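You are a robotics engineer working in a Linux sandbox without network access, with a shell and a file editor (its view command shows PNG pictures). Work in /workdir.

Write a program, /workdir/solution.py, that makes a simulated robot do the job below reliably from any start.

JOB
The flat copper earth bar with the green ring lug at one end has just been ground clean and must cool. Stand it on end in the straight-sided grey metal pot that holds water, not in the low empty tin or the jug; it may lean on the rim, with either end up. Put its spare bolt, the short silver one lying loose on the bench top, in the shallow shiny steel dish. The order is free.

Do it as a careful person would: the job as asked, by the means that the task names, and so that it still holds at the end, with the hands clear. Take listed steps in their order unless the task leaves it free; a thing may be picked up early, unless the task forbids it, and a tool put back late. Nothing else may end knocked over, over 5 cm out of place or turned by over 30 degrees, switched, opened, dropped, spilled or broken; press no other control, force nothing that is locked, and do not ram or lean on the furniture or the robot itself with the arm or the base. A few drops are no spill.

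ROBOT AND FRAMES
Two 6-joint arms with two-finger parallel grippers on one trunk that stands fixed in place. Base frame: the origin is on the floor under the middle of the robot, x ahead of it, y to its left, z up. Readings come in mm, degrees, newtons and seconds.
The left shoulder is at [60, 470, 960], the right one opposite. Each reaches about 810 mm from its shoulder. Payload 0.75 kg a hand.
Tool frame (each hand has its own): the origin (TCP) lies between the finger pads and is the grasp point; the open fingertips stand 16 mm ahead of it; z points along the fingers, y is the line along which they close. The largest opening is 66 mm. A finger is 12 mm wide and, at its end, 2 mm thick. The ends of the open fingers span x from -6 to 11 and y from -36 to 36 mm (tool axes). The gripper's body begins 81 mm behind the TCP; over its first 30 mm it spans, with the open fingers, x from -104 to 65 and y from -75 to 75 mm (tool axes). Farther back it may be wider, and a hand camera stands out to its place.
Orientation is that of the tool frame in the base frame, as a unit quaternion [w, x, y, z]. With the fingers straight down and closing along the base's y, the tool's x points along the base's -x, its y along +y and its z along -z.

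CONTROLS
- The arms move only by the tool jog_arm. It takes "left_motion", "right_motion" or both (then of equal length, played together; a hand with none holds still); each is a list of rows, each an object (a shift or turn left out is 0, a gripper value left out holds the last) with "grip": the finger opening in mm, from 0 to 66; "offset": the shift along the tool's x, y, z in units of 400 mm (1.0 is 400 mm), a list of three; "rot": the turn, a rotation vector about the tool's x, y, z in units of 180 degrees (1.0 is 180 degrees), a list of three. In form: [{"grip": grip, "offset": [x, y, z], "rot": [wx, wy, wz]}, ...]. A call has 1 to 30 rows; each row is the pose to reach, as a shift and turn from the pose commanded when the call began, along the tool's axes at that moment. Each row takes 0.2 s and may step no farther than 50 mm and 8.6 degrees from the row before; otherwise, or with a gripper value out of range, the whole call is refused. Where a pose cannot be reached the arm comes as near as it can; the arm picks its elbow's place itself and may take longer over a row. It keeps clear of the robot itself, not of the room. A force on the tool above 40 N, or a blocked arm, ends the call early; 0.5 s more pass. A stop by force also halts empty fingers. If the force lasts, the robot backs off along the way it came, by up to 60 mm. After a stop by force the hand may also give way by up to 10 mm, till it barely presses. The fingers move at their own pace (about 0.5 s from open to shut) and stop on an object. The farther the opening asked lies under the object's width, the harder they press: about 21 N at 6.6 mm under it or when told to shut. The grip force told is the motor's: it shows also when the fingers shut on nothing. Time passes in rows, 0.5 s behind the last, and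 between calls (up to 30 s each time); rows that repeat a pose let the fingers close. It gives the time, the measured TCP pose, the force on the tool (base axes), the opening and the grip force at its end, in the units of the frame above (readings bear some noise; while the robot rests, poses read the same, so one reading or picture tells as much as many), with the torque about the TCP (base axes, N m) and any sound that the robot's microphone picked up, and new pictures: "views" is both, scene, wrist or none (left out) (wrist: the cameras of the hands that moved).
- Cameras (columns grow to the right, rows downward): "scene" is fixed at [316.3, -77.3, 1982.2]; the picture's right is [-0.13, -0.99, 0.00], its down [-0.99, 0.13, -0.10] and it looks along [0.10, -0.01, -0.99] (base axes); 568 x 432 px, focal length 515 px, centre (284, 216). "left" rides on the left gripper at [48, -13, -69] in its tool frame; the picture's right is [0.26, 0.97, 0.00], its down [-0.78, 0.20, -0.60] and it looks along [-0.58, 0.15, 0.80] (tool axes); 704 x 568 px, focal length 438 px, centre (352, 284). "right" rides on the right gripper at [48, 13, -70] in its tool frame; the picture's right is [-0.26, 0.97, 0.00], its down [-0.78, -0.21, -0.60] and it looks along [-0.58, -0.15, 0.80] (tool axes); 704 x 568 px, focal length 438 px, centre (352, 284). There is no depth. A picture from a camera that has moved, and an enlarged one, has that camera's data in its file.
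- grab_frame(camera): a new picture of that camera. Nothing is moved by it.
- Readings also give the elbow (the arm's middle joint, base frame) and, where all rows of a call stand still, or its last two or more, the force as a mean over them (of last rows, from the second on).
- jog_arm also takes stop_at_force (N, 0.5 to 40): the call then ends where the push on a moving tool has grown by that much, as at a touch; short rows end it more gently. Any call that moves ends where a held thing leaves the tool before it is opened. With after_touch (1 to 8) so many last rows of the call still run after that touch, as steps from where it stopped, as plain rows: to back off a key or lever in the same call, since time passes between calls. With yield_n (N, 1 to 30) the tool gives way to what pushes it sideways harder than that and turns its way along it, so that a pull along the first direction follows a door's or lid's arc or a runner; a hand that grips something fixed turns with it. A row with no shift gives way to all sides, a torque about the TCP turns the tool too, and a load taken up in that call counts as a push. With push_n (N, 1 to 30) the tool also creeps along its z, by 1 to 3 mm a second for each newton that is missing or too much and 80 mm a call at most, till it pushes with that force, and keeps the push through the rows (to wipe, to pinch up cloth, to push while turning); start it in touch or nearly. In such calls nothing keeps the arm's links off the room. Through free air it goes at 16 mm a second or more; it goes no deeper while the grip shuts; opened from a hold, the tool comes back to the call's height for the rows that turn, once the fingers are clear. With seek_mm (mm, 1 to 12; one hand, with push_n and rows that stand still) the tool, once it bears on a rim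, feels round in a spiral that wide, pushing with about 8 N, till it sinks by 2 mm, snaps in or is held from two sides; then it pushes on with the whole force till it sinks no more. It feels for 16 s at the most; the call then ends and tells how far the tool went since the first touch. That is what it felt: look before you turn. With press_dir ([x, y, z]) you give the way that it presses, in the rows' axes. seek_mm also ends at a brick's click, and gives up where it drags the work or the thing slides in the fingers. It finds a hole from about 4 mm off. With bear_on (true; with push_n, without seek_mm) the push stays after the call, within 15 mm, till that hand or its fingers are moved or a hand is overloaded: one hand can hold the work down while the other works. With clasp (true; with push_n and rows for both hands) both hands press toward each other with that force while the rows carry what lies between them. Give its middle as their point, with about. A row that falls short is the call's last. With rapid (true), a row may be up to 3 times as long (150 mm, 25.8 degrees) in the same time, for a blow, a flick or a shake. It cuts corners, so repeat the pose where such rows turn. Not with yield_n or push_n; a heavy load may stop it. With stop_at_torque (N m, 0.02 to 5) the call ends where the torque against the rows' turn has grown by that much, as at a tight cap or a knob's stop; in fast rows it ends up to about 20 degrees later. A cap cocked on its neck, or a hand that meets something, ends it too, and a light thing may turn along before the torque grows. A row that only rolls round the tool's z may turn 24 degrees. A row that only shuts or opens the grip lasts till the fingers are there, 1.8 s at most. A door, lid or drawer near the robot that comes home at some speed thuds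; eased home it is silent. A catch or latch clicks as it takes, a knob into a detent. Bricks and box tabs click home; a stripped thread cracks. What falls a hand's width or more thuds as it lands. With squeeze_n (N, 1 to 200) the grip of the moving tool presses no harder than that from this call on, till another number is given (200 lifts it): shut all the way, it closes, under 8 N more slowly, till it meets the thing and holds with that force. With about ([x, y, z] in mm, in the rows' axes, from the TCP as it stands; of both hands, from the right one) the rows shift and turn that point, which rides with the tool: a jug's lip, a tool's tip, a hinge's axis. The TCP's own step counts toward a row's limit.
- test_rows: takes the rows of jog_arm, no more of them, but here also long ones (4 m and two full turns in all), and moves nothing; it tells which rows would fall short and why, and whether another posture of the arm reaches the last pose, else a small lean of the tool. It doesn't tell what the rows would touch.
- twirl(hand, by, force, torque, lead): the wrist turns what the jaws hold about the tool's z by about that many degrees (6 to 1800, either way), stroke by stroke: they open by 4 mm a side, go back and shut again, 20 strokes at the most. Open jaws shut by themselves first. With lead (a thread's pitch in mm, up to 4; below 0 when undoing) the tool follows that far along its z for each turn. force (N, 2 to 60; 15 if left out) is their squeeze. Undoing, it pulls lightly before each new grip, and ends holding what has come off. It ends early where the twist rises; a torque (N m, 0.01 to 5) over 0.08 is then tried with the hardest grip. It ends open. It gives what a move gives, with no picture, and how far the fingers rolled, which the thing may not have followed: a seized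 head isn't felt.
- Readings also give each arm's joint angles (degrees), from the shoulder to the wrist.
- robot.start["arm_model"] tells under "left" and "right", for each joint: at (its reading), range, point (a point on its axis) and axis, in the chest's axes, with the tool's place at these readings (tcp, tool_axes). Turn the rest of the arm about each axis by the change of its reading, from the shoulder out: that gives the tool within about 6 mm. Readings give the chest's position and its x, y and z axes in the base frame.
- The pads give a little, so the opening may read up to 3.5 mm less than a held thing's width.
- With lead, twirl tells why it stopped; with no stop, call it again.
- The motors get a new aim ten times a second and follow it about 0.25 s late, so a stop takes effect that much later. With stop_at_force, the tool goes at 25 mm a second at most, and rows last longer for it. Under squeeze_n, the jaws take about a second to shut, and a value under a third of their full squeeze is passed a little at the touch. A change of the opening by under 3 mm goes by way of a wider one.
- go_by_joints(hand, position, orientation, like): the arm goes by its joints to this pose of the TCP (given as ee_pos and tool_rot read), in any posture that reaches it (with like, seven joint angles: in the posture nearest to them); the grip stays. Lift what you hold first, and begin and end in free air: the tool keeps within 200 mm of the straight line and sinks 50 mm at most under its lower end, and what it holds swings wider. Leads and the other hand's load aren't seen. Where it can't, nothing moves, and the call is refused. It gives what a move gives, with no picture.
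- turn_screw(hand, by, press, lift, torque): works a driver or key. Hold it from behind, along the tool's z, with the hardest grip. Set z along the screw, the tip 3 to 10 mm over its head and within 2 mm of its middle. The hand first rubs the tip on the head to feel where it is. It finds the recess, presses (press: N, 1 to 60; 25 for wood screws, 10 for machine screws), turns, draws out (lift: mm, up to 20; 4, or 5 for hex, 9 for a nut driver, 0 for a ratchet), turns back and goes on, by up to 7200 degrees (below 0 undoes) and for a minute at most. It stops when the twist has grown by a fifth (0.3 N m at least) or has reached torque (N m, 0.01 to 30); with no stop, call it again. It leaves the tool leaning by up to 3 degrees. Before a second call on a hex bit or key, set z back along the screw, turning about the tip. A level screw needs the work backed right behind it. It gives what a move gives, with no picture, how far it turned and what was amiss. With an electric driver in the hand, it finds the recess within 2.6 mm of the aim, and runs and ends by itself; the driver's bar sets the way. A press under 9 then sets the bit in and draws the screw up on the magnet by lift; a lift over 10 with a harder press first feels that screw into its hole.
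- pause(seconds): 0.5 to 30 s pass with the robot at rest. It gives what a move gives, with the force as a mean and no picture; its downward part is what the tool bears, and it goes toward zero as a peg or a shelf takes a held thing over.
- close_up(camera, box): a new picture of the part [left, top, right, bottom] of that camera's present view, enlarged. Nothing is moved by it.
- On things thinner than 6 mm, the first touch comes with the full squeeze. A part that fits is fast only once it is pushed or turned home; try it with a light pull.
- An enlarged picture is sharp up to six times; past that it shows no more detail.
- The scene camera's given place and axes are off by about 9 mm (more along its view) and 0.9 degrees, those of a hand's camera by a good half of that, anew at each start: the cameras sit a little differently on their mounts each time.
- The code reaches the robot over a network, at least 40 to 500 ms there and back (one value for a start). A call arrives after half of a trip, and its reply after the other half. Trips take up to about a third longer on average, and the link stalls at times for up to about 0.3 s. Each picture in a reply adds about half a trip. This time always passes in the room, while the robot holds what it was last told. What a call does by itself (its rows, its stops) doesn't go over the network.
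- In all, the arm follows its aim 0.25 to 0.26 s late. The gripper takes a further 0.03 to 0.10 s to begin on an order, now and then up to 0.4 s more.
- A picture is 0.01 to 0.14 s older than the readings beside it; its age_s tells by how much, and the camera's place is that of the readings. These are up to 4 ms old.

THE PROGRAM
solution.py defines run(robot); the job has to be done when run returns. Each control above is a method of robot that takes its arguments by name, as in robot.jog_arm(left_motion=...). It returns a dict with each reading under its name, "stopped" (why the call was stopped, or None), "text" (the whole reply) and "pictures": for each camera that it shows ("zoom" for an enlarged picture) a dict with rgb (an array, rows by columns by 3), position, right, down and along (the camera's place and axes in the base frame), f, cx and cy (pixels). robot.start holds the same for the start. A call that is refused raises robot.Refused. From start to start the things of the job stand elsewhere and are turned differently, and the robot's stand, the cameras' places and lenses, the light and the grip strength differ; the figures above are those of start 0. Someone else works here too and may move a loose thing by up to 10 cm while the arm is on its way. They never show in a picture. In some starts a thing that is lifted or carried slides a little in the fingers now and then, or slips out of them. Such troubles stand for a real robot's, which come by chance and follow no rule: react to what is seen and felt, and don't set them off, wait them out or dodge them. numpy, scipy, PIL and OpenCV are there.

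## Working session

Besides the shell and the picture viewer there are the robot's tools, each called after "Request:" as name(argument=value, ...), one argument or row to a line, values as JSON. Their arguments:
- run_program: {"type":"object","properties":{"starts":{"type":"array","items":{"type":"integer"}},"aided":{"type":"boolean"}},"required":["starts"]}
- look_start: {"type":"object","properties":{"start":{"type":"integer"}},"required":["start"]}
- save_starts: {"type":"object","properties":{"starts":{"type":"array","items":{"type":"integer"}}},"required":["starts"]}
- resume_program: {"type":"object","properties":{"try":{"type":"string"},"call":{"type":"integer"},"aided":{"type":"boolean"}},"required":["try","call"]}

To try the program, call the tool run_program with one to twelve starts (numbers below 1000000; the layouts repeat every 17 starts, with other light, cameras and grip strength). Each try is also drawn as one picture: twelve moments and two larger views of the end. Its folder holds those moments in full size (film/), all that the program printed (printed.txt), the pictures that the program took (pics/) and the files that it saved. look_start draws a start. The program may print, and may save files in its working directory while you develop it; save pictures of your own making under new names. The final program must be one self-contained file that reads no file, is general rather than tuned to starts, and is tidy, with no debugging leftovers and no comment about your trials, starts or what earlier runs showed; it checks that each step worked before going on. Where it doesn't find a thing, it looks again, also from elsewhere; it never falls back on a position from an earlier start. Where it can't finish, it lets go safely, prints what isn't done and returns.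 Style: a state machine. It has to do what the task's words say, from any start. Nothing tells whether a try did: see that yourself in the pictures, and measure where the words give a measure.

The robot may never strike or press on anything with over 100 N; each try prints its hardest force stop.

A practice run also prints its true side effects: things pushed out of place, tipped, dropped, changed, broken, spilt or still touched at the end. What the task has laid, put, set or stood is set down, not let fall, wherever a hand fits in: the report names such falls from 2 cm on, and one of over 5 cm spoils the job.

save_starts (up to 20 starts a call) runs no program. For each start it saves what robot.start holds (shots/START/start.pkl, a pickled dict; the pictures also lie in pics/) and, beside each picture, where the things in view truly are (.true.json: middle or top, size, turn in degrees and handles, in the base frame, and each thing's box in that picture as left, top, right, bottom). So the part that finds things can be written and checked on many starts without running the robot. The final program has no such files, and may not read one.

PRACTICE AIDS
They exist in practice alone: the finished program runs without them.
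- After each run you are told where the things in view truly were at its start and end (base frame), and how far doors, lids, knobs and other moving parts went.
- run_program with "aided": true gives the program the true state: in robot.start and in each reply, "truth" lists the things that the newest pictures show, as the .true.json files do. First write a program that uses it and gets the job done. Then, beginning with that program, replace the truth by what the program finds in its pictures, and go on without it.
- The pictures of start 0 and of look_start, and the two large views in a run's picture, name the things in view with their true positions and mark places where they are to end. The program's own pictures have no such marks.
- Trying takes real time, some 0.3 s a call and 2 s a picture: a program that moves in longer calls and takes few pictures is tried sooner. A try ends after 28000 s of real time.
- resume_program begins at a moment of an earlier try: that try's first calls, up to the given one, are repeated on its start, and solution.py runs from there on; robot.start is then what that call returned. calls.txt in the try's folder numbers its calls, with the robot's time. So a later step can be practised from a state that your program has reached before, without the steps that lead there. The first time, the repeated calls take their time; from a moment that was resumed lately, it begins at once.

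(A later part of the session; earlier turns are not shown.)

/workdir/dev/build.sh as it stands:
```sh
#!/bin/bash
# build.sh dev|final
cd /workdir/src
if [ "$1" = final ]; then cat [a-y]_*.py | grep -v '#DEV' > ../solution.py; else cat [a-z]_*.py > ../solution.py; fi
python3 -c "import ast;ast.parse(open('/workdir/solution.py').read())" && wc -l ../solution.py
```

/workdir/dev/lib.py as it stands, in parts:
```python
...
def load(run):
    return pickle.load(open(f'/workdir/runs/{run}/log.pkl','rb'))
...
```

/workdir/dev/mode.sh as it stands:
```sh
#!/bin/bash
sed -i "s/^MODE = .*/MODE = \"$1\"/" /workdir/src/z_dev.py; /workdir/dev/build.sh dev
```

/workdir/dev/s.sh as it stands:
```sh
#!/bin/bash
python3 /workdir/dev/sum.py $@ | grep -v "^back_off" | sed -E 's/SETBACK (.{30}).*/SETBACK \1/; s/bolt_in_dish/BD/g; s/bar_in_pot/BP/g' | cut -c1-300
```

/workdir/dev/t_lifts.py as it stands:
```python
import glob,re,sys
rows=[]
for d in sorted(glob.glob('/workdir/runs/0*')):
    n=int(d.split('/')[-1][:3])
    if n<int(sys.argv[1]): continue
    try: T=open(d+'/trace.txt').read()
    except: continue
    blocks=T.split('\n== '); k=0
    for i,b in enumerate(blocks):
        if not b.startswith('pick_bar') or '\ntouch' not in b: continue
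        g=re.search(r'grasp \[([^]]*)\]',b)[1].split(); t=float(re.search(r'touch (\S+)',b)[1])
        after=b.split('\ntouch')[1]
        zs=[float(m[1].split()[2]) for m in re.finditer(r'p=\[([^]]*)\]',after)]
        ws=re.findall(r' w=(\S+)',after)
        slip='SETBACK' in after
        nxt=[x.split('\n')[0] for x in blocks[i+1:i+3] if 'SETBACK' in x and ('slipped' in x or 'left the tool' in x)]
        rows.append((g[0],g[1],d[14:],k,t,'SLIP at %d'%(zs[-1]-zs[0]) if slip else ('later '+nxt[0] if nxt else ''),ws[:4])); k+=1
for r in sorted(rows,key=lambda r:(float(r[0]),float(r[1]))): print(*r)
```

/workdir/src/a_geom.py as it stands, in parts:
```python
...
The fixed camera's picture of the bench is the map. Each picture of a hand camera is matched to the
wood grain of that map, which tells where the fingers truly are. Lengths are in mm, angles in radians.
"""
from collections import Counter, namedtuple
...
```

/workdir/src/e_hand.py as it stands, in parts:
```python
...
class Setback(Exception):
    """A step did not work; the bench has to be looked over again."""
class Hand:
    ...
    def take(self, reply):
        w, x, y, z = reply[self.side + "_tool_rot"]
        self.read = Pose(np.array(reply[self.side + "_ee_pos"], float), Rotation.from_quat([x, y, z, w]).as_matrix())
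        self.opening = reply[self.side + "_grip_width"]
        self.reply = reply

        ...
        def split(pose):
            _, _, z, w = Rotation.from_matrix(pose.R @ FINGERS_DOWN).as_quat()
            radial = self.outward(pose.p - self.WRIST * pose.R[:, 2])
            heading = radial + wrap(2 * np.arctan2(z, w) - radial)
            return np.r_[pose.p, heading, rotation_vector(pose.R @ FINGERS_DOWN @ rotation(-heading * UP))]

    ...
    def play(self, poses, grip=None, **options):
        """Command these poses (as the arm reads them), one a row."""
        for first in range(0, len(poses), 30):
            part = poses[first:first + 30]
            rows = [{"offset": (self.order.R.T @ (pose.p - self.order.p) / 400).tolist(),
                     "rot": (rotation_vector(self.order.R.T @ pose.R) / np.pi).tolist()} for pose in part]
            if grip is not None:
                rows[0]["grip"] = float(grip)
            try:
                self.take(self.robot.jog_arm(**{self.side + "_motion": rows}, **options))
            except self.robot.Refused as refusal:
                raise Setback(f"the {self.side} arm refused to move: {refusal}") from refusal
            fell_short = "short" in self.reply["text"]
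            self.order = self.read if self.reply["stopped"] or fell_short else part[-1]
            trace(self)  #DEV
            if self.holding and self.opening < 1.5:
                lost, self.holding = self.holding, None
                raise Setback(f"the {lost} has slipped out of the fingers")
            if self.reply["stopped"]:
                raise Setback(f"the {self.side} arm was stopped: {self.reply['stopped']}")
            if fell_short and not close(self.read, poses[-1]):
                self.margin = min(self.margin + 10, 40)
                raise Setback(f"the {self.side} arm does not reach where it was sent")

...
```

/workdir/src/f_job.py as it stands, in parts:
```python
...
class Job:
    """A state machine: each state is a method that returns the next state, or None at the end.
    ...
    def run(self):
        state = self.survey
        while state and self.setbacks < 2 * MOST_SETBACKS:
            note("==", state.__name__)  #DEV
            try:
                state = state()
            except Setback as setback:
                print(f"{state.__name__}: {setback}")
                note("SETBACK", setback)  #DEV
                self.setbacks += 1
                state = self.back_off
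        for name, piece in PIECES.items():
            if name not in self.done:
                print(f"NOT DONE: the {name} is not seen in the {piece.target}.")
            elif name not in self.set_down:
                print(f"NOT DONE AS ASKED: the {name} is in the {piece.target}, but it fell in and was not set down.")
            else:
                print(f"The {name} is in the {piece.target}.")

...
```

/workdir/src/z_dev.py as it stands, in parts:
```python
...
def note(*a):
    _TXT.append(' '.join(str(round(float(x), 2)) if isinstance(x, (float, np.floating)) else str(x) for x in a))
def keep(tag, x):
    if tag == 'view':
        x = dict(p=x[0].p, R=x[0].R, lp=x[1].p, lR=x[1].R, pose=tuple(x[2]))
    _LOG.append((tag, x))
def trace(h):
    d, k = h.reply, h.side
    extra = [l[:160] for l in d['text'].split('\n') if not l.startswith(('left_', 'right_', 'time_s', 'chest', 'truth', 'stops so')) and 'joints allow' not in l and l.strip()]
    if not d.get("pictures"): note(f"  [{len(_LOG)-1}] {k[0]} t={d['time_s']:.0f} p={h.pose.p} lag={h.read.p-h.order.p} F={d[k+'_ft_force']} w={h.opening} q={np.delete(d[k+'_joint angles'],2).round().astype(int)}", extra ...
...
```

Request:
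run_program(
  starts=[92,93,94,95,96,97,98,99,100,101,102,103],
  aided=true,
)

```text
start 92: the program ran to its end; ended at 181 s after 94 calls; force stops 0; side effects: none; picture: runs/035_start92/film.png
truly, at the start (base frame, mm): copper earth bar middle [365.0, 197.0, 862.0], turned 36.0 degrees; quench pot middle [363.0, 6.0, 910.0], turned -161.0 degrees; bolt middle [509.0, -392.0, 868.0], turned -102.0 degrees; steel parts dish middle [465.0, -148.0, 881.0], turned -177.0 degrees; stone cover middle [375.0, 717.0, 975.0], turned to 0.0 degrees (shut 0.0, open 85.0); sanding block middle [625.0, -125.0, 875.0], turned -32.0 degrees; plaited rope middle [521.0, 808.0, 971.0]
truly, at the end (base frame, mm): copper earth bar middle [361.0, 45.0, 949.0], turned -86.0 degrees; quench pot middle [363.0, 6.0, 910.0], turned -161.0 degrees; bolt middle [468.0, -152.0, 882.0], turned -99.0 degrees; steel parts dish middle [465.0, -148.0, 881.0], turned -177.0 degrees; vice jaw middle [307.0, -635.0, 930.0], slid to 0.0 (shut 0.0, open 80.0); vice screw bar middle [233.0, -635.0, 906.0], turned to 0.0 degrees (shut 0.0, open 200.0); stone cover middle [375.0, 717.0, 975.0], turned to 0.0 degrees (shut 0.0, open 85.0)
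truly, parts that move: stone cover turns from 0 (shut) to 85 (open) degrees: 0 at the start, 0 to 0 on the way, 0 at the end; vice jaw slides from 0 (shut) to 80 (open) mm: 0 at the start, 0 to 0 on the way, 0 at the end; vice screw bar turns from 0 (shut) to 200 (open) degrees: 0 at the start, 0 to 0 on the way, 0 at the end; rag drawer slides from 0 (shut) to 320 (open) mm: 0 at the start, 0 to 0 on the way, 0 at the end
The bolt is in the dish.
The bar is in the pot.

start 93: the program ran to its end; ended at 264 s after 151 calls; force stops 0; side effects: none; picture: runs/035_start93/film.png
truly, at the start (base frame, mm): copper earth bar middle [385.0, 432.0, 862.0], turned 77.0 degrees; quench pot middle [374.0, 223.0, 910.0], turned 55.0 degrees; bolt middle [399.0, -288.0, 868.0], turned -80.0 degrees; steel parts dish middle [407.0, -32.0, 881.0], turned 59.0 degrees; vice jaw middle [308.0, -535.0, 930.0], slid to 0.0 (shut 0.0, open 80.0); vice screw bar middle [233.0, -535.0, 906.0], turned to 0.0 degrees (shut 0.0, open 200.0)
truly, at the end (base frame, mm): copper earth bar middle [371.0, 262.0, 949.0], turned -63.0 degrees; quench pot middle [374.0, 223.0, 910.0], turned 55.0 degrees; bolt middle [401.0, -30.0, 879.0], turned -126.0 degrees; steel parts dish middle [407.0, -32.0, 881.0], turned 60.0 degrees; vice jaw middle [308.0, -535.0, 930.0], slid to 0.0 (shut 0.0, open 80.0); vice screw bar middle [233.0, -535.0, 906.0], turned to 0.0 degrees (shut 0.0, open 200.0)
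truly, parts that move: vice jaw slides from 0 (shut) to 80 (open) mm: 0 at the start, 0 to 0 on the way, 0 at the end; vice screw bar turns from 0 (shut) to 200 (open) degrees: 0 at the start, 0 to 0 on the way, 0 at the end; rag drawer slides from 0 (shut) to 320 (open) mm: 0 at the start, 0 to 0 on the way, 0 at the end; tool drawer slides from 0 (shut) to 320 (open) mm: 0 at the start, 0 to 0 on the way, 0 at the end; grinder drawer slides from 0 (shut) to 320 (open) mm: 0 at the start, 0 to 0 on the way, 0 at the end; stone cover turns from 0 (shut) to 85 (open) degrees: 0 at the start, 0 to 0 on the way, 0 at the end
pick_bolt: the bolt is not where it was
pick_bolt: the bolt has slipped out of the fingers
pick_bar: the bar has slipped out of the fingers
The bolt is in the dish.
The bar is in the pot.

start 94: the program ran to its end; ended at 147 s after 89 calls; force stops 0; side effects: none; picture: runs/035_start94/film.png
truly, at the start (base frame, mm): copper earth bar middle [461.0, 348.0, 862.0], turned -65.0 degrees; quench pot middle [507.0, 187.0, 910.0], turned 86.0 degrees; bolt middle [423.0, -267.0, 868.0], turned -120.0 degrees; steel parts dish middle [435.0, -39.0, 881.0], turned 156.0 degrees
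truly, at the end (base frame, mm): copper earth bar middle [467.0, 189.0, 949.0], turned -6.0 degrees; quench pot middle [507.0, 187.0, 910.0], turned 86.0 degrees; bolt middle [439.0, -40.0, 882.0], turned -112.0 degrees; steel parts dish middle [435.0, -39.0, 881.0], turned 156.0 degrees; vice jaw middle [358.0, -535.0, 930.0], slid to 0.0 (shut 0.0, open 80.0); vice screw bar middle [283.0, -535.0, 906.0], turned to 0.0 degrees (shut 0.0, open 200.0)
truly, parts that move: vice jaw slides from 0 (shut) to 80 (open) mm: 0 at the start, 0 to 0 on the way, 0 at the end; rag drawer slides from 0 (shut) to 320 (open) mm: 0 at the start, 0 to 0 on the way, 0 at the end; tool drawer slides from 0 (shut) to 320 (open) mm: 0 at the start, 0 to 0 on the way, 0 at the end; grinder drawer slides from 0 (shut) to 320 (open) mm: 0 at the start, 0 to 0 on the way, 0 at the end; vice screw bar turns from 0 (shut) to 200 (open) degrees: 0 at the start, 0 to 0 on the way, 0 at the end
The bolt is in the dish.
The bar is in the pot.

start 95: the program ran to its end; ended at 248 s after 134 calls; force stops 0; side effects: none; picture: runs/035_start95/film.png
truly, at the start (base frame, mm): copper earth bar middle [501.0, 337.0, 862.0], turned -100.0 degrees; quench pot middle [347.0, 166.0, 910.0], turned 23.0 degrees; bolt middle [354.0, -245.0, 868.0], turned -9.0 degrees; steel parts dish middle [420.0, -87.0, 881.0], turned -64.0 degrees; tool drawer middle [483.0, 87.0, 753.0], slid to 0.0 (shut 0.0, open 320.0); long rusty bolt middle [655.0, 218.0, 870.0], turned 18.0 degrees; sanding block middle [625.0, -75.0, 875.0], turned -32.0 degrees; wheel dresser middle [651.0, 100.0, 869.0], turned -29.0 degrees
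truly, at the end (base frame, mm): copper earth bar middle [308.0, 166.0, 949.0], turned 0.0 degrees; quench pot middle [347.0, 166.0, 910.0], turned 23.0 degrees; bolt middle [422.0, -93.0, 882.0], turned -145.0 degrees; steel parts dish middle [420.0, -87.0, 881.0], turned -64.0 degrees; vice jaw middle [308.0, -585.0, 930.0], slid to 0.0 (shut 0.0, open 80.0); vice screw bar middle [233.0, -585.0, 906.0], turned to 0.0 degrees (shut 0.0, open 200.0)
truly, parts that move: tool drawer slides from 0 (shut) to 320 (open) mm: 0 at the start, 0 to 0 on the way, 0 at the end; vice jaw slides from 0 (shut) to 80 (open) mm: 0 at the start, 0 to 0 on the way, 0 at the end; vice screw bar turns from 0 (shut) to 200 (open) degrees: 0 at the start, 0 to 0 on the way, 0 at the end; rag drawer slides from 0 (shut) to 320 (open) mm: 0 at the start, 0 to 0 on the way, 0 at the end; jack release valve turns from 0 (shut) to 180 (open) degrees: 0 at the start, 0 to 0 on the way, 0 at the end; jack pump lever turns from -8 (shut) to 40 (open) degrees: -0 at the start, -0 to -0 on the way, -0 at the end; jack ram slides from 0 (shut) to 70 (open) mm: -0 at the start, -0 to -0 on the way, -0 at the end
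pick_bolt: the bolt is not where it was
pick_bar: the bar has slipped out of the fingers
The bolt is in the dish.
The bar is in the pot.

start 96: the program ran to its end; ended at 177 s after 112 calls; force stops 0; side effects: none; picture: runs/035_start96/film.png
truly, at the start (base frame, mm): copper earth bar middle [433.0, 237.0, 862.0], turned 140.0 degrees; quench pot middle [379.0, 43.0, 910.0], turned 89.0 degrees; bolt middle [422.0, -375.0, 868.0], turned 22.0 degrees; steel parts dish middle [368.0, -223.0, 881.0], turned -127.0 degrees; stone cover catch middle [374.0, 664.0, 1052.0], turned to 0.0 degrees (shut 0.0, open 90.0); stone cover middle [325.0, 667.0, 975.0], turned to 0.0 degrees (shut 0.0, open 85.0); sanding block middle [575.0, -175.0, 875.0], turned -32.0 degrees; plaited rope middle [582.0, 684.0, 949.0]; plaited rope middle [500.0, 785.0, 986.0]; plaited rope middle [477.0, 804.0, 982.0]; left bit case catch middle [544.0, 772.0, 983.0], turned to -0.0 degrees (shut 0.0, open 70.0); steel base plate middle [610.0, -295.0, 865.0], turned -90.0 degrees; grinder drawer middle [431.0, 547.0, 753.0], slid to 0.0 (shut 0.0, open 320.0); wheel dresser middle [601.0, -1.0, 869.0], turned -29.0 degrees; bit case lid middle [581.0, 763.0, 991.0], turned to -0.0 degrees (shut 0.0, open 110.0); upturned wooden box middle [509.0, 779.0, 910.0], turned -90.0 degrees
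truly, at the end (base frame, mm): copper earth bar middle [344.0, 61.0, 949.0], turned -19.0 degrees; quench pot middle [379.0, 43.0, 910.0], turned 89.0 degrees; bolt middle [368.0, -217.0, 882.0], turned 117.0 degrees; steel parts dish middle [367.0, -223.0, 881.0], turned -127.0 degrees; vice jaw middle [257.0, -685.0, 930.0], slid to 0.0 (shut 0.0, open 80.0); vice screw bar middle [183.0, -685.0, 906.0], turned to 0.0 degrees (shut 0.0, open 200.0)
truly, parts that move: stone cover catch turns from 0 (shut) to 90 (open) degrees: 0 at the start, 0 to 0 on the way, 0 at the end; stone cover turns from 0 (shut) to 85 (open) degrees: 0 at the start, 0 to 0 on the way, 0 at the end; left bit case catch turns from 0 (shut) to 70 (open) degrees: -0 at the start, -0 to -0 on the way, -0 at the end; grinder drawer slides from 0 (shut) to 320 (open) mm: 0 at the start, 0 to 0 on the way, 0 at the end; bit case lid turns from 0 (shut) to 110 (open) degrees: -0 at the start, -0 to -0 on the way, -0 at the end; vice jaw slides from 0 (shut) to 80 (open) mm: 0 at the start, 0 to 0 on the way, 0 at the end; rag drawer slides from 0 (shut) to 320 (open) mm: 0 at the start, 0 to 0 on the way, 0 at the end; pliers handle turns from 0 (shut) to 30 (open) degrees: 0 at the start, 0 to 0 on the way, 0 at the end
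pick_bolt: the bolt is not where it was
The bolt is in the dish.
The bar is in the pot.

start 97: the program ran to its end; ended at 201 s after 129 calls; force stops 0; side effects: none; picture: runs/035_start97/film.png
truly, at the start (base frame, mm): copper earth bar middle [406.0, 261.0, 862.0], turned 31.0 degrees; quench pot middle [513.0, 94.0, 910.0], turned 82.0 degrees; bolt middle [437.0, -371.0, 868.0], turned -73.0 degrees; steel parts dish middle [416.0, -124.0, 881.0], turned -34.0 degrees; sanding block middle [625.0, -75.0, 875.0], turned -32.0 degrees; tool drawer middle [483.0, 87.0, 753.0], slid to 0.0 (shut 0.0, open 320.0)
truly, at the end (base frame, mm): copper earth bar middle [493.0, 128.0, 949.0], turned -67.0 degrees; quench pot middle [513.0, 94.0, 910.0], turned 82.0 degrees; bolt middle [418.0, -126.0, 882.0], turned -108.0 degrees; steel parts dish middle [416.0, -124.0, 881.0], turned -34.0 degrees; vice jaw middle [307.0, -585.0, 930.0], slid to 0.0 (shut 0.0, open 80.0); vice screw bar middle [233.0, -585.0, 906.0], turned to 0.0 degrees (shut 0.0, open 200.0)
truly, parts that move: tool drawer slides from 0 (shut) to 320 (open) mm: 0 at the start, 0 to 0 on the way, 0 at the end; vice jaw slides from 0 (shut) to 80 (open) mm: 0 at the start, 0 to 0 on the way, 0 at the end; vice screw bar turns from 0 (shut) to 200 (open) degrees: 0 at the start, 0 to 0 on the way, 0 at the end; rag drawer slides from 0 (shut) to 320 (open) mm: 0 at the start, 0 to 0 on the way, 0 at the end
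pick_bolt: the bolt is not where it was
pick_bar: the bar has slipped out of the fingers
The bolt is in the dish.
The bar is in the pot.

start 98: the program ran to its end; ended at 230 s after 144 calls; force stops 0; side effects: none; picture: runs/035_start98/film.png
truly, at the start (base frame, mm): copper earth bar middle [523.0, 325.0, 862.0], turned 148.0 degrees; quench pot middle [460.0, 76.0, 910.0], turned 3.0 degrees; bolt middle [443.0, -212.0, 868.0], turned 0.0 degrees; steel parts dish middle [428.0, -82.0, 881.0], turned 79.0 degrees
truly, at the end (base frame, mm): copper earth bar middle [444.0, 112.0, 949.0], turned -61.0 degrees; quench pot middle [460.0, 76.0, 910.0], turned 3.0 degrees; bolt middle [432.0, -82.0, 882.0], turned -108.0 degrees; steel parts dish middle [428.0, -82.0, 881.0], turned 79.0 degrees; vice jaw middle [358.0, -585.0, 930.0], slid to 0.0 (shut 0.0, open 80.0); vice screw bar middle [283.0, -585.0, 906.0], turned to 0.0 degrees (shut 0.0, open 200.0)
truly, parts that move: vice jaw slides from 0 (shut) to 80 (open) mm: 0 at the start, 0 to 0 on the way, 0 at the end; vice screw bar turns from 0 (shut) to 200 (open) degrees: 0 at the start, 0 to 0 on the way, 0 at the end; rag drawer slides from 0 (shut) to 320 (open) mm: 0 at the start, 0 to 0 on the way, 0 at the end; tool drawer slides from 0 (shut) to 320 (open) mm: 0 at the start, 0 to 0 on the way, 0 at the end; grinder drawer slides from 0 (shut) to 320 (open) mm: 0 at the start, 0 to 0 on the way, 0 at the end
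pick_bar: the bar is not where it was
The bolt is in the dish.
The bar is in the pot.

start 99: the program ran to its end; ended at 232 s after 140 calls; force stops 0; side effects: none; picture: runs/035_start99/film.png
truly, at the start (base frame, mm): copper earth bar middle [473.0, 393.0, 862.0], turned 37.0 degrees; quench pot middle [440.0, 106.0, 910.0], turned 129.0 degrees; bolt middle [399.0, -272.0, 868.0], turned -154.0 degrees; steel parts dish middle [395.0, -80.0, 881.0], turned 4.0 degrees; tool drawer middle [483.0, 87.0, 753.0], slid to 0.0 (shut 0.0, open 320.0)
truly, at the end (base frame, mm): copper earth bar middle [437.0, 144.0, 949.0], turned -75.0 degrees; quench pot middle [440.0, 106.0, 910.0], turned 129.0 degrees; bolt middle [401.0, -83.0, 882.0], turned -104.0 degrees; steel parts dish middle [395.0, -80.0, 881.0], turned 4.0 degrees; vice jaw middle [308.0, -585.0, 930.0], slid to 0.0 (shut 0.0, open 80.0); vice screw bar middle [233.0, -585.0, 906.0], turned to 0.0 degrees (shut 0.0, open 200.0); stone cover middle [375.0, 767.0, 975.0], turned to 0.0 degrees (shut 0.0, open 85.0)
truly, parts that move: tool drawer slides from 0 (shut) to 320 (open) mm: 0 at the start, 0 to 0 on the way, 0 at the end; stone cover turns from 0 (shut) to 85 (open) degrees: 0 at the start, 0 to 0 on the way, 0 at the end; vice jaw slides from 0 (shut) to 80 (open) mm: 0 at the start, 0 to 0 on the way, 0 at the end; vice screw bar turns from 0 (shut) to 200 (open) degrees: 0 at the start, 0 to 0 on the way, 0 at the end; rag drawer slides from 0 (shut) to 320 (open) mm: 0 at the start, 0 to 0 on the way, 0 at the end; grinder drawer slides from 0 (shut) to 320 (open) mm: 0 at the start, 0 to 0 on the way, 0 at the end; jack release valve turns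 from 0 (shut) to 180 (open) degrees: 0 at the start, 0 to 0 on the way, 0 at the end; jack pump lever turns from -8 (shut) to 40 (open) degrees: -0 at the start, -0 to -0 on the way, -0 at the end
pick_bolt: the bolt is not where it was
pick_bar: the bar has slipped out of the fingers
The bolt is in the dish.
The bar is in the pot.

start 100: the program ran to its end; ended at 189 s after 111 calls; force stops 0; side effects: none; picture: runs/035_start100/film.png
truly, at the start (base frame, mm): copper earth bar middle [530.0, 173.0, 862.0], turned -109.0 degrees; quench pot middle [467.0, 4.0, 910.0], turned 146.0 degrees; bolt middle [419.0, -411.0, 868.0], turned -83.0 degrees; steel parts dish middle [492.0, -175.0, 881.0], turned 81.0 degrees; stone cover catch middle [474.0, 714.0, 1052.0], turned to 0.0 degrees (shut 0.0, open 90.0); stone cover middle [425.0, 717.0, 975.0], turned to 0.0 degrees (shut 0.0, open 85.0); grinding wheel middle [420.0, 747.0, 975.0], turned to 0.0 degrees (shut 0.0, open 360.0)
truly, at the end (base frame, mm): copper earth bar middle [454.0, 10.0, 931.0], turned -28.0 degrees; quench pot middle [467.0, 4.0, 910.0], turned 146.0 degrees; bolt middle [495.0, -177.0, 882.0], turned -131.0 degrees; steel parts dish middle [492.0, -175.0, 881.0], turned 81.0 degrees; vice jaw middle [357.0, -635.0, 930.0], slid to 0.0 (shut 0.0, open 80.0); vice screw bar middle [283.0, -635.0, 906.0], turned to 0.0 degrees (shut 0.0, open 200.0)
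truly, parts that move: stone cover catch turns from 0 (shut) to 90 (open) degrees: 0 at the start, 0 to 0 on the way, 0 at the end; stone cover turns from 0 (shut) to 85 (open) degrees: 0 at the start, 0 to 0 on the way, 0 at the end; grinding wheel turns from 0 (shut) to 360 (open) degrees: 0 at the start, 0 to 0 on the way, 0 at the end; vice jaw slides from 0 (shut) to 80 (open) mm: 0 at the start, 0 to 0 on the way, 0 at the end; vice screw bar turns from 0 (shut) to 200 (open) degrees: 0 at the start, 0 to 0 on the way, 0 at the end; rag drawer slides from 0 (shut) to 320 (open) mm: 0 at the start, 0 to 0 on the way, 0 at the end; tool drawer slides from 0 (shut) to 320 (open) mm: 0 at the start, 0 to 0 on the way, 0 at the end; jack release valve turns from 0 (shut) to 180 (open) degrees: 0 at the start, 0 to 0 on the way, 0 at the end
pick_bolt: the bolt is not where it was
The bolt is in the dish.
The bar is in the pot.

start 101: the program ran to its end; ended at 237 s after 129 calls; force stops 0; side effects: none; picture: runs/035_start101/film.png
truly, at the start (base frame, mm): copper earth bar middle [429.0, 309.0, 862.0], turned 129.0 degrees; quench pot middle [401.0, 34.0, 910.0], turned -176.0 degrees; bolt middle [601.0, -399.0, 868.0], turned -92.0 degrees; steel parts dish middle [511.0, -162.0, 881.0], turned 177.0 degrees; stone cover middle [425.0, 717.0, 975.0], turned to 0.0 degrees (shut 0.0, open 85.0); tool rest middle [329.0, 761.0, 966.0], slid to 0.0 (shut 0.0, open 16.0); grinding wheel middle [419.0, 747.0, 975.0], turned to 0.0 degrees (shut 0.0, open 360.0)
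truly, at the end (base frame, mm): copper earth bar middle [394.0, 73.0, 949.0], turned -79.0 degrees; quench pot middle [401.0, 34.0, 910.0], turned -176.0 degrees; bolt middle [509.0, -166.0, 882.0], turned -96.0 degrees; steel parts dish middle [511.0, -162.0, 881.0], turned 177.0 degrees; vice jaw middle [358.0, -635.0, 930.0], slid to 0.0 (shut 0.0, open 80.0); vice screw bar middle [283.0, -635.0, 906.0], turned to 0.0 degrees (shut 0.0, open 200.0)
truly, parts that move: stone cover turns from 0 (shut) to 85 (open) degrees: 0 at the start, 0 to 0 on the way, 0 at the end; tool rest slides from 0 (shut) to 16 (open) mm: 0 at the start, 0 to 0 on the way, 0 at the end; grinding wheel turns from 0 (shut) to 360 (open) degrees: 0 at the start, 0 to 0 on the way, 0 at the end; vice jaw slides from 0 (shut) to 80 (open) mm: 0 at the start, 0 to 0 on the way, 0 at the end; vice screw bar turns from 0 (shut) to 200 (open) degrees: 0 at the start, 0 to 0 on the way, 0 at the end; rag drawer slides from 0 (shut) to 320 (open) mm: 0 at the start, 0 to 0 on the way, 0 at the end; tool drawer slides from 0 (shut) to 320 (open) mm: 0 at the start, 0 to 0 on the way, 0 at the end; grinder drawer slides from 0 (shut) to 320 (open) mm: 0 at the start, 0 to 0 on the way, 0 at the end
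pick_bolt: the bolt is not where it was
pick_bar: the bar has slipped out of the fingers
The bolt is in the dish.
The bar is in the pot.

start 102: the program ran to its end; ended at 184 s after 102 calls; force stops 0; side effects: none; picture: runs/035_start102/film.png
truly, at the start (base frame, mm): copper earth bar middle [446.0, 260.0, 862.0], turned -99.0 degrees; quench pot middle [419.0, 110.0, 910.0], turned 179.0 degrees; bolt middle [558.0, -374.0, 868.0], turned -58.0 degrees; steel parts dish middle [450.0, -179.0, 881.0], turned 133.0 degrees
truly, at the end (base frame, mm): copper earth bar middle [379.0, 119.0, 949.0], turned 10.0 degrees; quench pot middle [418.0, 110.0, 910.0], turned 178.0 degrees; bolt middle [456.0, -183.0, 882.0], turned -93.0 degrees; steel parts dish middle [450.0, -179.0, 881.0], turned 133.0 degrees; vice jaw middle [358.0, -585.0, 930.0], slid to 0.0 (shut 0.0, open 80.0); vice screw bar middle [283.0, -585.0, 906.0], turned to 0.0 degrees (shut 0.0, open 200.0)
truly, parts that move: vice jaw slides from 0 (shut) to 80 (open) mm: 0 at the start, 0 to 0 on the way, 0 at the end; vice screw bar turns from 0 (shut) to 200 (open) degrees: 0 at the start, 0 to 0 on the way, 0 at the end; rag drawer slides from 0 (shut) to 320 (open) mm: 0 at the start, 0 to 0 on the way, 0 at the end; tool drawer slides from 0 (shut) to 320 (open) mm: 0 at the start, 0 to 0 on the way, 0 at the end; grinder drawer slides from 0 (shut) to 320 (open) mm: 0 at the start, 0 to 0 on the way, 0 at the end
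pick_bolt: the bolt is not where it was
The bolt is in the dish.
The bar is in the pot.

start 103: the program ran to its end; ended at 155 s after 92 calls; force stops 0; side effects: none; picture: runs/035_start103/film.png
truly, at the start (base frame, mm): copper earth bar middle [564.0, 330.0, 862.0], turned -16.0 degrees; quench pot middle [562.0, 137.0, 910.0], turned -164.0 degrees; bolt middle [442.0, -196.0, 868.0], turned 171.0 degrees; steel parts dish middle [508.0, -70.0, 881.0], turned -27.0 degrees
truly, at the end (base frame, mm): copper earth bar middle [570.0, 124.0, 931.0], turned 128.0 degrees; quench pot middle [562.0, 137.0, 910.0], turned -164.0 degrees; bolt middle [512.0, -69.0, 882.0], turned -134.0 degrees; steel parts dish middle [508.0, -70.0, 881.0], turned -27.0 degrees; vice screw bar middle [333.0, -535.0, 906.0], turned to 0.0 degrees (shut 0.0, open 200.0); vice jaw middle [408.0, -535.0, 930.0], slid to 0.0 (shut 0.0, open 80.0)
truly, parts that move: vice screw bar turns from 0 (shut) to 200 (open) degrees: 0 at the start, 0 to 0 on the way, 0 at the end; vice jaw slides from 0 (shut) to 80 (open) mm: 0 at the start, 0 to 0 on the way, 0 at the end; rag drawer slides from 0 (shut) to 320 (open) mm: 0 at the start, 0 to 0 on the way, 0 at the end; tool drawer slides from 0 (shut) to 320 (open) mm: 0 at the start, 0 to 0 on the way, 0 at the end
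The bolt is in the dish.
The bar is in the pot.
```

```bash
cd /workdir && python3 dev/t_lifts.py 035 | cut -c1-200; python3 dev/t_lifts.py 034 | cut -c1-200; for s in 93 95 97 99 101; do grep -B3 "SETBACK the bar has slipped" runs/035_start$s/trace.txt | cut -c1-230; echo; done
```

```text
0. 10. 035_start100 0 2.84  ['17.0', '17.6', '17.6', '17.7']
0. 10. 035_start101 0 0.98 SLIP at 93 ['17.0', '17.9', '0.0']
0. 10. 035_start101 1 1.29  ['17.1', '17.9', '17.9', '17.9']
0. 10. 035_start102 0 1.44  ['17.1', '18.0', '17.8', '17.9']
0. 10. 035_start103 0 1.46  ['17.2', '17.7', '17.7', '17.8']
0. 10. 035_start92 0 1.16  ['17.0', '17.7', '17.7', '17.8']
0. 10. 035_start93 0 1.81 SLIP at 53 ['17.5', '17.7', '0.0']
0. 10. 035_start93 1 1.46  ['17.4', '18.1', '18.0', '18.1']
0. 10. 035_start94 0 2.75  ['17.3', '17.8', '17.9', '17.9']
0. 10. 035_start95 0 0.65 SLIP at 131 ['17.5', '17.7', '0.0']
0. 10. 035_start95 1 0.78  ['17.3', '17.9', '17.9', '18.0']
0. 10. 035_start97 0 1.41 SLIP at 66 ['17.3', '17.6', '0.2']
0. 10. 035_start97 1 1.23  ['17.2', '17.5', '17.3', '17.4']
0. 10. 035_start98 0 2.85  ['17.1', '17.9', '17.9', '17.9']
0. 10. 035_start99 0 0.51 SLIP at 162 ['17.0', '17.7', '0.0']
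0. 10. 035_start99 1 0.75  ['17.0', '17.8', '17.9', '17.9']
180. -10. 035_start96 0 3.57  ['16.8', '17.6', '17.6', '17.6']
0. 0. 034_start84 0 1.34  ['17.5', '17.6', '17.6', '17.7']
0. 10. 034_start78 0 1.45  ['17.3', '17.9', '18.1', '18.2']
0. 10. 034_start82 0 1.51  ['17.6', '17.9', '17.9', '18.0']
0. 10. 034_start83 0 2.72  ['17.0', '17.7', '17.6', '17.6']
0. 10. 034_start85 0 0.33  ['17.1', '17.9', '17.8', '17.9']
0. 10. 034_start86 0 1.89  ['17.3', '17.8', '17.8', '17.9']
0. 10. 034_start88 0 2.66 SLIP at 113 ['17.1', '17.8', '0.0']
0. 10. 034_start88 1 2.7 SLIP at 66 ['17.2', '18.2', '0.0']
0. 10. 034_start88 2 2.68  ['17.2', '17.7', '17.7', '17.7']
0. 10. 034_start89 0 4.31 SLIP at 114 ['17.2', '17.6', '0.2']
0. 10. 034_start89 1 4.08  ['17.4', '18.0', '18.0', '18.0']
0. 10. 034_start90 0 1.5  ['17.6', '17.6', '17.6', '17.7']
0. 10. 034_start91 0 1.18  ['17.1', '18.0', '18.0', '18.1']
0. 10. 035_start100 0 2.84  ['17.0', '17.6', '17.6', '17.7']
0. 10. 035_start101 0 0.98 SLIP at 93 ['17.0', '17.9', '0.0']
0. 10. 035_start101 1 1.29  ['17.1', '17.9', '17.9', '17.9']
0. 10. 035_start102 0 1.44  ['17.1', '18.0', '17.8', '17.9']
0. 10. 035_start103 0 1.46  ['17.2', '17.7', '17.7', '17.8']
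0. 10. 035_start92 0 1.16  ['17.0', '17.7', '17.7', '17.8']
0. 10. 035_start93 0 1.81 SLIP at 53 ['17.5', '17.7', '0.0']
0. 10. 035_start93 1 1.46  ['17.4', '18.1', '18.0', '18.1']
0. 10. 035_start94 0 2.75  ['17.3', '17.8', '17.9', '17.9']
0. 10. 035_start95 0 0.65 SLIP at 131 ['17.5', '17.7', '0.0']
0. 10. 035_start95 1 0.78  ['17.3', '17.9', '17.9', '18.0']
0. 10. 035_start97 0 1.41 SLIP at 66 ['17.3', '17.6', '0.2']
0. 10. 035_start97 1 1.23  ['17.2', '17.5', '17.3', '17.4']
0. 10. 035_start98 0 2.85  ['17.1', '17.9', '17.9', '17.9']
0. 10. 035_start99 0 0.51 SLIP at 162 ['17.0', '17.7', '0.0']
0. 10. 035_start99 1 0.75  ['17.0', '17.8', '17.9', '17.9']
0. 20. 034_start87 0 1.73  ['17.2', '17.7', '17.7', '17.7']
180. -10. 035_start96 0 3.57  ['16.8', '17.6', '17.6', '17.6']
180. 0. 034_start81 0 2.04 SLIP at 123 ['17.3', '17.8', '0.0']
180. 0. 034_start81 1 2.08  ['17.4', '17.9', '17.9', '17.9']
  [113] l t=165 p=[361.3 391.7 879.2] lag=[ 1.8 -1.5  1.4] F=[-2.0, 0.0, 6.1] w=17.5 q=[ 22   3 124 -14  51 108] 
  [114] l t=166 p=[361.5 391.6 879.2] lag=[ 2.  -1.6  1.4] F=[2.9, -2.2, 8.1] w=17.7 q=[ 22   3 124 -14  51 108] 
  [115] l t=168 p=[361.1 392.9 933.1] lag=[0. 0. 0.] F=[1.0, 0.0, 6.2] w=0.0 q=[ 22  -2 119 -12  62 105] ['stopped in row 9 (left hand): the held thing left the tool; the commanded pose is now the measured one']
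SETBACK the bar has slipped out of the fingers

  [93] l t=142 p=[494.3 368.9 878.2] lag=[ 1.7 -0.7  2.7] F=[5.1, 1.2, 7.7] w=17.5 q=[   6   27   87   14   68 -100] 
  [94] l t=144 p=[494.2 368.9 878.1] lag=[ 1.6 -0.7  2.6] F=[4.8, -0.3, 8.0] w=17.7 q=[   6   27   87   14   68 -100] 
  [95] l t=148 p=[ 494.6  369.1 1009.5] lag=[0. 0. 0.] F=[7.7, -0.7, 5.4] w=0.0 q=[  5  23  69  13  92 -94] ['stopped in row 17 (left hand): the held thing left the tool; the commanded pose is now the measured one']
SETBACK the bar has slipped out of the fingers

  [90] l t=115 p=[346.  228.7 878.9] lag=[ 0.6 -3.2  7. ] F=[-4.1, 3.0, 5.7] w=17.3 q=[ 42  12 111 -12  54  79] 
  [91] l t=117 p=[346.  228.8 878.8] lag=[ 0.6 -3.1  6.9] F=[-0.5, -1.4, 8.9] w=17.6 q=[ 42  13 111 -12  54  79] 
  [92] l t=119 p=[343.5 230.7 945.8] lag=[0. 0. 0.] F=[3.1, -4.2, 5.8] w=0.2 q=[ 42   7 104 -10  67  76] ['stopped in row 11 (left hand): the held thing left the tool; the commanded pose is now the measured one']
SETBACK the bar has slipped out of the fingers

  [88] l t=117 p=[423.5 365.8 878.1] lag=[ 0.4 -2.3  4.6] F=[-8.2, 2.0, 5.0] w=17.0 q=[ 20  12 112 -10  51  65] 
  [89] l t=118 p=[424.  365.7 878.1] lag=[ 0.9 -2.4  4.6] F=[-5.0, 0.6, 6.7] w=17.7 q=[ 20  12 112 -10  51  65] 
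  [90] l t=123 p=[ 424.2  365.4 1040.7] lag=[0. 0. 0.] F=[5.2, -2.9, 5.4] w=0.0 q=[19  3 91 -7 82 60] ['stopped in row 18 (left hand): the held thing left the tool; the commanded pose is now the measured one']
SETBACK the bar has slipped out of the fingers

  [86] l t=130 p=[466.2 275.2 878.6] lag=[2.7 0.1 2.1] F=[-2.3, 0.2, 4.4] w=17.0 q=[ 28  29  85  -2  74 154] 
  [87] l t=132 p=[465.2 275.6 878.8] lag=[1.7 0.5 2.3] F=[-10.4, 5.6, 1.7] w=17.9 q=[ 28  29  85  -2  74 154] 
  [88] l t=135 p=[465.3 275.7 972.5] lag=[0. 0. 0.] F=[6.5, -3.5, 3.1] w=0.0 q=[ 28  25  73  -2  92 153] ['stopped in row 13 (left hand): the held thing left the tool; the commanded pose is now the measured one']
SETBACK the bar has slipped out of the fingers
```

```bash
cd /workdir && dev/s.sh 035 | grep -A16 "start98" | cut -c1-260
```

```text
#### 035_start98
survey: dish=0.67 pot=0.71 bolt=0.96 bar=0.86 
pick_bolt: grasp [0. 10.] 8.42 3.5 55.97 22.89 bolt=0.94 a0.91 a0.89 a0.88 miss [-2.5 -0.6 -2. ] touch 2.17 
place_bolt: place [-20. 10.] 2.04 dish=0.48 dish=0.5 touch 4.07 BD 0.62 
survey: dish=0.67 BD 0.83 pot=0.71 bar=0.86 
pick_bar: grasp [180. 0.] 25.0 -51.0 56.87 123.49 bar=0.85 a0.83 a0.26 SETBACK the bar is not where it was 
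survey: dish=0.67 BD 0.83 pot=0.71 BP 0 0.0 bar=0.79 
pick_bar: 
move_bar: grasp [0. 0.] 5.0 0 72.06 46.64 bar=0.85 a0.85 a0.85 a0.85 miss [0.1 -0.6 5.2] touch 2.91 touch 0.8 
survey: dish=0.67 BD 0.83 pot=0.71 BP 0 0.0 bar=0.81 
pick_bar: grasp [0. 10.] 0.0 -51.0 60.75 34.55 bar=0.84 a0.84 a0.83 a0.84 miss [-0.6 0.7 -1.2] touch 2.85 
turn_bar: <116 1000> h8/34/9 
place_bar: <116 1000> h8/34/8 place [160. 20. 5.] 36 <107 995> h10/32/8 pot=0.73 <102 938> h10/31/8 pot=0.66 <96 899> h11/31/8 pot=0.55 touch -0.13 <96 864> miss [0.2 -1.2 -0.2] <100 864> BP 133 0.0 
survey: <100 864> dish=0.67 BD 0.83 pot=0.68 BP 317 0.0 cpu 44.87
#### 035_start99
survey: dish=0.74 pot=0.78 bolt=0.96 bar=0.83 
pick_bolt: grasp [0. 10.] 0.0 3.5 91.94 70.44 bolt=0.95 a0.01 SETBACK the bolt is not where it was 
```

```bash
cd /workdir && for s in 93 97 101 95; do echo == $s; grep -n "squeeze_n.: 5\|squeeze_n=5" runs/035_start$s/calls.txt | cut -c1-160 | head -2; done; sed -n 1,3p runs/035_start93/calls.txt | cut -c1-200; grep -n "left the tool" runs/035_start{93,97,101,95}/calls.txt | cut -c1-250
```

```text
== 93
== 97
== 101
== 95
1 2.2 s jog_arm
2 2.5 s grab_frame
3 3.5 s close_up
```

```bash
cd /workdir && python3 - <<'EOF'
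import pickle
for s,idx in ((93,113),(97,90),(101,86),(95,93)):
    L=pickle.load(open(f'runs/035_start{s}/log.pkl','rb'))
    n=sum(1 for k,_ in L[:idx+1] if k not in('start','view'))
    print(s,n,L[idx][1]['time_s'],L[idx][1]['left_grip_width'],open(f'runs/035_start{s}/calls.txt').read().split('\n')[n-1:n+2])
EOF
cat > solution.py <<'EOF'
import numpy as np
from scipy.spatial.transform import Rotation
def run(robot):
    w,x,y,z=robot.start["left_tool_rot"]; R=Rotation.from_quat([x,y,z,w]).as_matrix()
    z0=robot.start["left_ee_pos"][2]
    robot.jog_arm(left_motion=[{"grip":0}]*3,squeeze_n=200)
    r=robot.jog_arm(left_motion=[{"offset":(R.T@[0,0,175*(i+1)/18]/400).tolist()} for i in range(18)])
    print(r["stopped"],r["left_ee_pos"][2]-z0,r["left_grip_width"],[(t['centre'],t['tilt']) for t in r.get('truth',[]) if t['name']=='copper earth bar'])
    if not r["stopped"]:
        r=robot.jog_arm(left_motion=[{"offset":(R.T@[0,0,90*(i+1)/8]/400).tolist()} for i in range(8)])
        print(r["stopped"],r["left_ee_pos"][2]-z0,r["left_grip_width"])
EOF
```

```text
93 96 164.6 17.5 ['96 164.6 s jog_arm', '97 165.9 s jog_arm', '98 168.3 s jog_arm']
97 77 115.3 17.3 ['77 115.3 s jog_arm', '78 116.7 s jog_arm', '79 119.4 s jog_arm']
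101 73 130.2 17.0 ['73 130.2 s jog_arm', '74 131.6 s jog_arm', '75 135.1 s jog_arm']
95 79 142.4 17.5 ['79 142.4 s jog_arm', '80 143.7 s jog_arm', '81 147.9 s jog_arm']
```

Request:
resume_program(
  try="035_start93",
  call=96,
  aided=true,
)

```text
start 93: the program ran to its end; ended at 165 s after 2 calls; force stops 0; side effects: none; picture: runs/036_start93/film.png
truly, at the start (base frame, mm): copper earth bar middle [385.0, 432.0, 862.0], turned 77.0 degrees; quench pot middle [374.0, 223.0, 910.0], turned 55.0 degrees; bolt middle [399.0, -288.0, 868.0], turned -80.0 degrees; steel parts dish middle [407.0, -32.0, 881.0], turned 59.0 degrees; vice jaw middle [308.0, -535.0, 930.0], slid to 0.0 (shut 0.0, open 80.0); vice screw bar middle [233.0, -535.0, 906.0], turned to 0.0 degrees (shut 0.0, open 200.0)
truly, at the end (base frame, mm): copper earth bar middle [378.0, 435.0, 862.0], turned 76.0 degrees; quench pot middle [374.0, 223.0, 910.0], turned 55.0 degrees; bolt middle [407.0, -34.0, 881.0], turned -122.0 degrees; steel parts dish middle [407.0, -32.0, 881.0], turned 60.0 degrees; vice jaw middle [308.0, -535.0, 930.0], slid to 0.0 (shut 0.0, open 80.0); vice screw bar middle [233.0, -535.0, 906.0], turned to 0.0 degrees (shut 0.0, open 200.0); centre punch middle [635.0, 400.0, 866.0], turned -32.0 degrees; long rusty bolt middle [655.0, 268.0, 870.0], turned 18.0 degrees; tool drawer middle [483.0, 137.0, 753.0], slid to 0.0 (shut 0.0, open 320.0); flat steel bar middle [685.0, 465.0, 863.0], turned -18.0 degrees; angle iron offcut middle [705.0, 325.0, 872.0], turned 7.0 degrees; wheel dresser middle [651.0, 150.0, 869.0], turned -29.0 degrees; grinder drawer middle [481.0, 697.0, 753.0], slid to 0.0 (shut 0.0, open 320.0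)
truly, parts that move: vice jaw slides from 0 (shut) to 80 (open) mm: 0 at the start, 0 to 0 on the way, 0 at the end; vice screw bar turns from 0 (shut) to 200 (open) degrees: 0 at the start, 0 to 0 on the way, 0 at the end; rag drawer slides from 0 (shut) to 320 (open) mm: 0 at the start, 0 to 0 on the way, 0 at the end; tool drawer slides from 0 (shut) to 320 (open) mm: 0 at the start, 0 to 0 on the way, 0 at the end; grinder drawer slides from 0 (shut) to 320 (open) mm: 0 at the start, 0 to 0 on the way, 0 at the end
stopped in row 9 (left hand): the held thing left the tool; the commanded pose is now the measured one 53.0 0.0 [([378.0, 435.0, 862.0], 0)]
```

Request:
resume_program(
  try="035_start101",
  call=73,
  aided=true,
)

```text
start 101: the program ran to its end; ended at 131 s after 2 calls; force stops 0; side effects: none; picture: runs/037_start101/film.png
truly, at the start (base frame, mm): copper earth bar middle [429.0, 309.0, 862.0], turned 129.0 degrees; quench pot middle [401.0, 34.0, 910.0], turned -176.0 degrees; bolt middle [601.0, -399.0, 868.0], turned -92.0 degrees; steel parts dish middle [511.0, -162.0, 881.0], turned 177.0 degrees; stone cover middle [425.0, 717.0, 975.0], turned to 0.0 degrees (shut 0.0, open 85.0); tool rest middle [329.0, 761.0, 966.0], slid to 0.0 (shut 0.0, open 16.0); grinding wheel middle [419.0, 747.0, 975.0], turned to 0.0 degrees (shut 0.0, open 360.0)
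truly, at the end (base frame, mm): copper earth bar middle [425.0, 309.0, 862.0], turned 128.0 degrees; quench pot middle [401.0, 34.0, 910.0], turned -176.0 degrees; bolt middle [515.0, -167.0, 882.0], turned -98.0 degrees; steel parts dish middle [511.0, -162.0, 881.0], turned 177.0 degrees; centre punch middle [685.0, 300.0, 866.0], turned -32.0 degrees; long rusty bolt middle [705.0, 168.0, 870.0], turned 18.0 degrees; vice jaw middle [358.0, -635.0, 930.0], slid to 0.0 (shut 0.0, open 80.0); vice screw bar middle [283.0, -635.0, 906.0], turned to 0.0 degrees (shut 0.0, open 200.0); flat steel bar middle [735.0, 365.0, 863.0], turned -18.0 degrees; angle iron offcut middle [755.0, 225.0, 872.0], turned 7.0 degrees; tool drawer middle [533.0, 37.0, 753.0], slid to 0.0 (shut 0.0, open 320.0); wheel dresser middle [701.0, 50.0, 869.0], turned -29.0 degrees; grinder drawer middle [531.0, 597.0, 753.0], slid to 0.0 (shut 0.0, open 320.0); stone cover middle [425.0, 717.0, 975.0], turned to 0.0 degrees (shut 0.0, open 85.0)
truly, parts that move: stone cover turns from 0 (shut) to 85 (open) degrees: 0 at the start, 0 to 0 on the way, 0 at the end; tool rest slides from 0 (shut) to 16 (open) mm: 0 at the start, 0 to 0 on the way, 0 at the end; grinding wheel turns from 0 (shut) to 360 (open) degrees: 0 at the start, 0 to 0 on the way, 0 at the end; vice jaw slides from 0 (shut) to 80 (open) mm: 0 at the start, 0 to 0 on the way, 0 at the end; vice screw bar turns from 0 (shut) to 200 (open) degrees: 0 at the start, 0 to 0 on the way, 0 at the end; rag drawer slides from 0 (shut) to 320 (open) mm: 0 at the start, 0 to 0 on the way, 0 at the end; tool drawer slides from 0 (shut) to 320 (open) mm: 0 at the start, 0 to 0 on the way, 0 at the end; grinder drawer slides from 0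 (shut) to 320 (open) mm: 0 at the start, 0 to 0 on the way, 0 at the end
stopped in row 12 (left hand): the held thing left the tool; the commanded pose is now the measured one 75.5 0.2 [([425.0, 309.0, 862.0], 0)]
```

Request:
resume_program(
  try="035_start95",
  call=79,
  aided=true,
)

```text
start 95: the program ran to its end; ended at 145 s after 2 calls; force stops 0; side effects: none; picture: runs/038_start95/film.png
truly, at the start (base frame, mm): copper earth bar middle [501.0, 337.0, 862.0], turned -100.0 degrees; quench pot middle [347.0, 166.0, 910.0], turned 23.0 degrees; bolt middle [354.0, -245.0, 868.0], turned -9.0 degrees; steel parts dish middle [420.0, -87.0, 881.0], turned -64.0 degrees; tool drawer middle [483.0, 87.0, 753.0], slid to 0.0 (shut 0.0, open 320.0); long rusty bolt middle [655.0, 218.0, 870.0], turned 18.0 degrees; sanding block middle [625.0, -75.0, 875.0], turned -32.0 degrees; wheel dresser middle [651.0, 100.0, 869.0], turned -29.0 degrees
truly, at the end (base frame, mm): copper earth bar middle [500.0, 353.0, 862.0], turned -118.0 degrees; quench pot middle [347.0, 166.0, 910.0], turned 23.0 degrees; bolt middle [417.0, -88.0, 882.0], turned -138.0 degrees; steel parts dish middle [420.0, -87.0, 881.0], turned -64.0 degrees; centre punch middle [635.0, 350.0, 866.0], turned -32.0 degrees; flat steel bar middle [685.0, 415.0, 863.0], turned -18.0 degrees; vice jaw middle [308.0, -585.0, 930.0], slid to 0.0 (shut 0.0, open 80.0); long rusty bolt middle [655.0, 218.0, 870.0], turned 18.0 degrees; angle iron offcut middle [705.0, 275.0, 872.0], turned 7.0 degrees; vice screw bar middle [233.0, -585.0, 906.0], turned to 0.0 degrees (shut 0.0, open 200.0); wheel dresser middle [651.0, 100.0, 869.0], turned -29.0 degrees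; jack release valve middle [801.0, 544.0, 869.0], turned to 0.0 degrees (shut 0.0, open 180.0); drain tin middle [723.0, 655.0, 891.0], turned -90.0 degrees; jack pump lever middle [828.0, 559.0, 919.0], turned to -0.0 degrees (shut -8.0, open 40.0); steel packing plate middle [865.0, 390.0, 865.0], turned -90.0 degrees; jack ram middle [866.0, 540.0, 951.0], slid to -0.0 (shut 0.0, open 70.0)
truly, parts that move: tool drawer slides from 0 (shut) to 320 (open) mm: 0 at the start, 0 to 0 on the way, 0 at the end; vice jaw slides from 0 (shut) to 80 (open) mm: 0 at the start, 0 to 0 on the way, 0 at the end; vice screw bar turns from 0 (shut) to 200 (open) degrees: 0 at the start, 0 to 0 on the way, 0 at the end; rag drawer slides from 0 (shut) to 320 (open) mm: 0 at the start, 0 to 0 on the way, 0 at the end; jack release valve turns from 0 (shut) to 180 (open) degrees: 0 at the start, 0 to 0 on the way, 0 at the end; jack pump lever turns from -8 (shut) to 40 (open) degrees: -0 at the start, -0 to -0 on the way, -0 at the end; jack ram slides from 0 (shut) to 70 (open) mm: -0 at the start, -0 to -0 on the way, -0 at the end
stopped in row 16 (left hand): the held thing left the tool; the commanded pose is now the measured one 114.29999999999995 0.0 [([500.0, 353.0, 862.0], 0)]
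```

```bash
cd /workdir && python3 - <<'EOF'
def rep(f,a,b):
    p='/workdir/src/'+f; s=open(p).read(); assert s.count(a)==1,(f,a,s.count(a)); open(p,'w').write(s.replace(a,b))
rep('e_hand.py','''            try:
                self.take(self.robot.jog_arm(**{self.side + "_motion": rows}, **options))
            except self.robot.Refused as refusal:
                raise Setback(f"the {self.side} arm refused to move: {refusal}") from refusal
''','''            self.take(self.robot.jog_arm(**{self.side + "_motion": rows}, **options))
''')
rep('f_job.py','except Setback as setback:','except (Setback, self.robot.Refused) as setback:')
rep('a_geom.py','''wood grain of that map, which tells where the fingers truly are. Lengths are in mm, angles in radians.
''','''wood grain of that map, which tells where the fingers truly are. The steps are the states of class Job.
Lengths are in mm, angles in radians.
''')
EOF
dev/build.sh final; awk 'length>120{print FILENAME": "FNR": "length}' solution.py; grep -c "note(\|keep(\|trace(\|truth" solution.py; python3 -c "
import importlib.util as u; s=u.spec_from_file_location('s','/workdir/solution.py'); m=u.module_from_spec(s); s.loader.exec_module(m); print(m.run)"; md5sum solution.py; cp solution.py dev/final_v1.py
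```

```text
1202 ../solution.py
0
<function run at 0x7f05a44bbd80>
59367611292511bc95b7ddf3cdfc6ac0  solution.py
```

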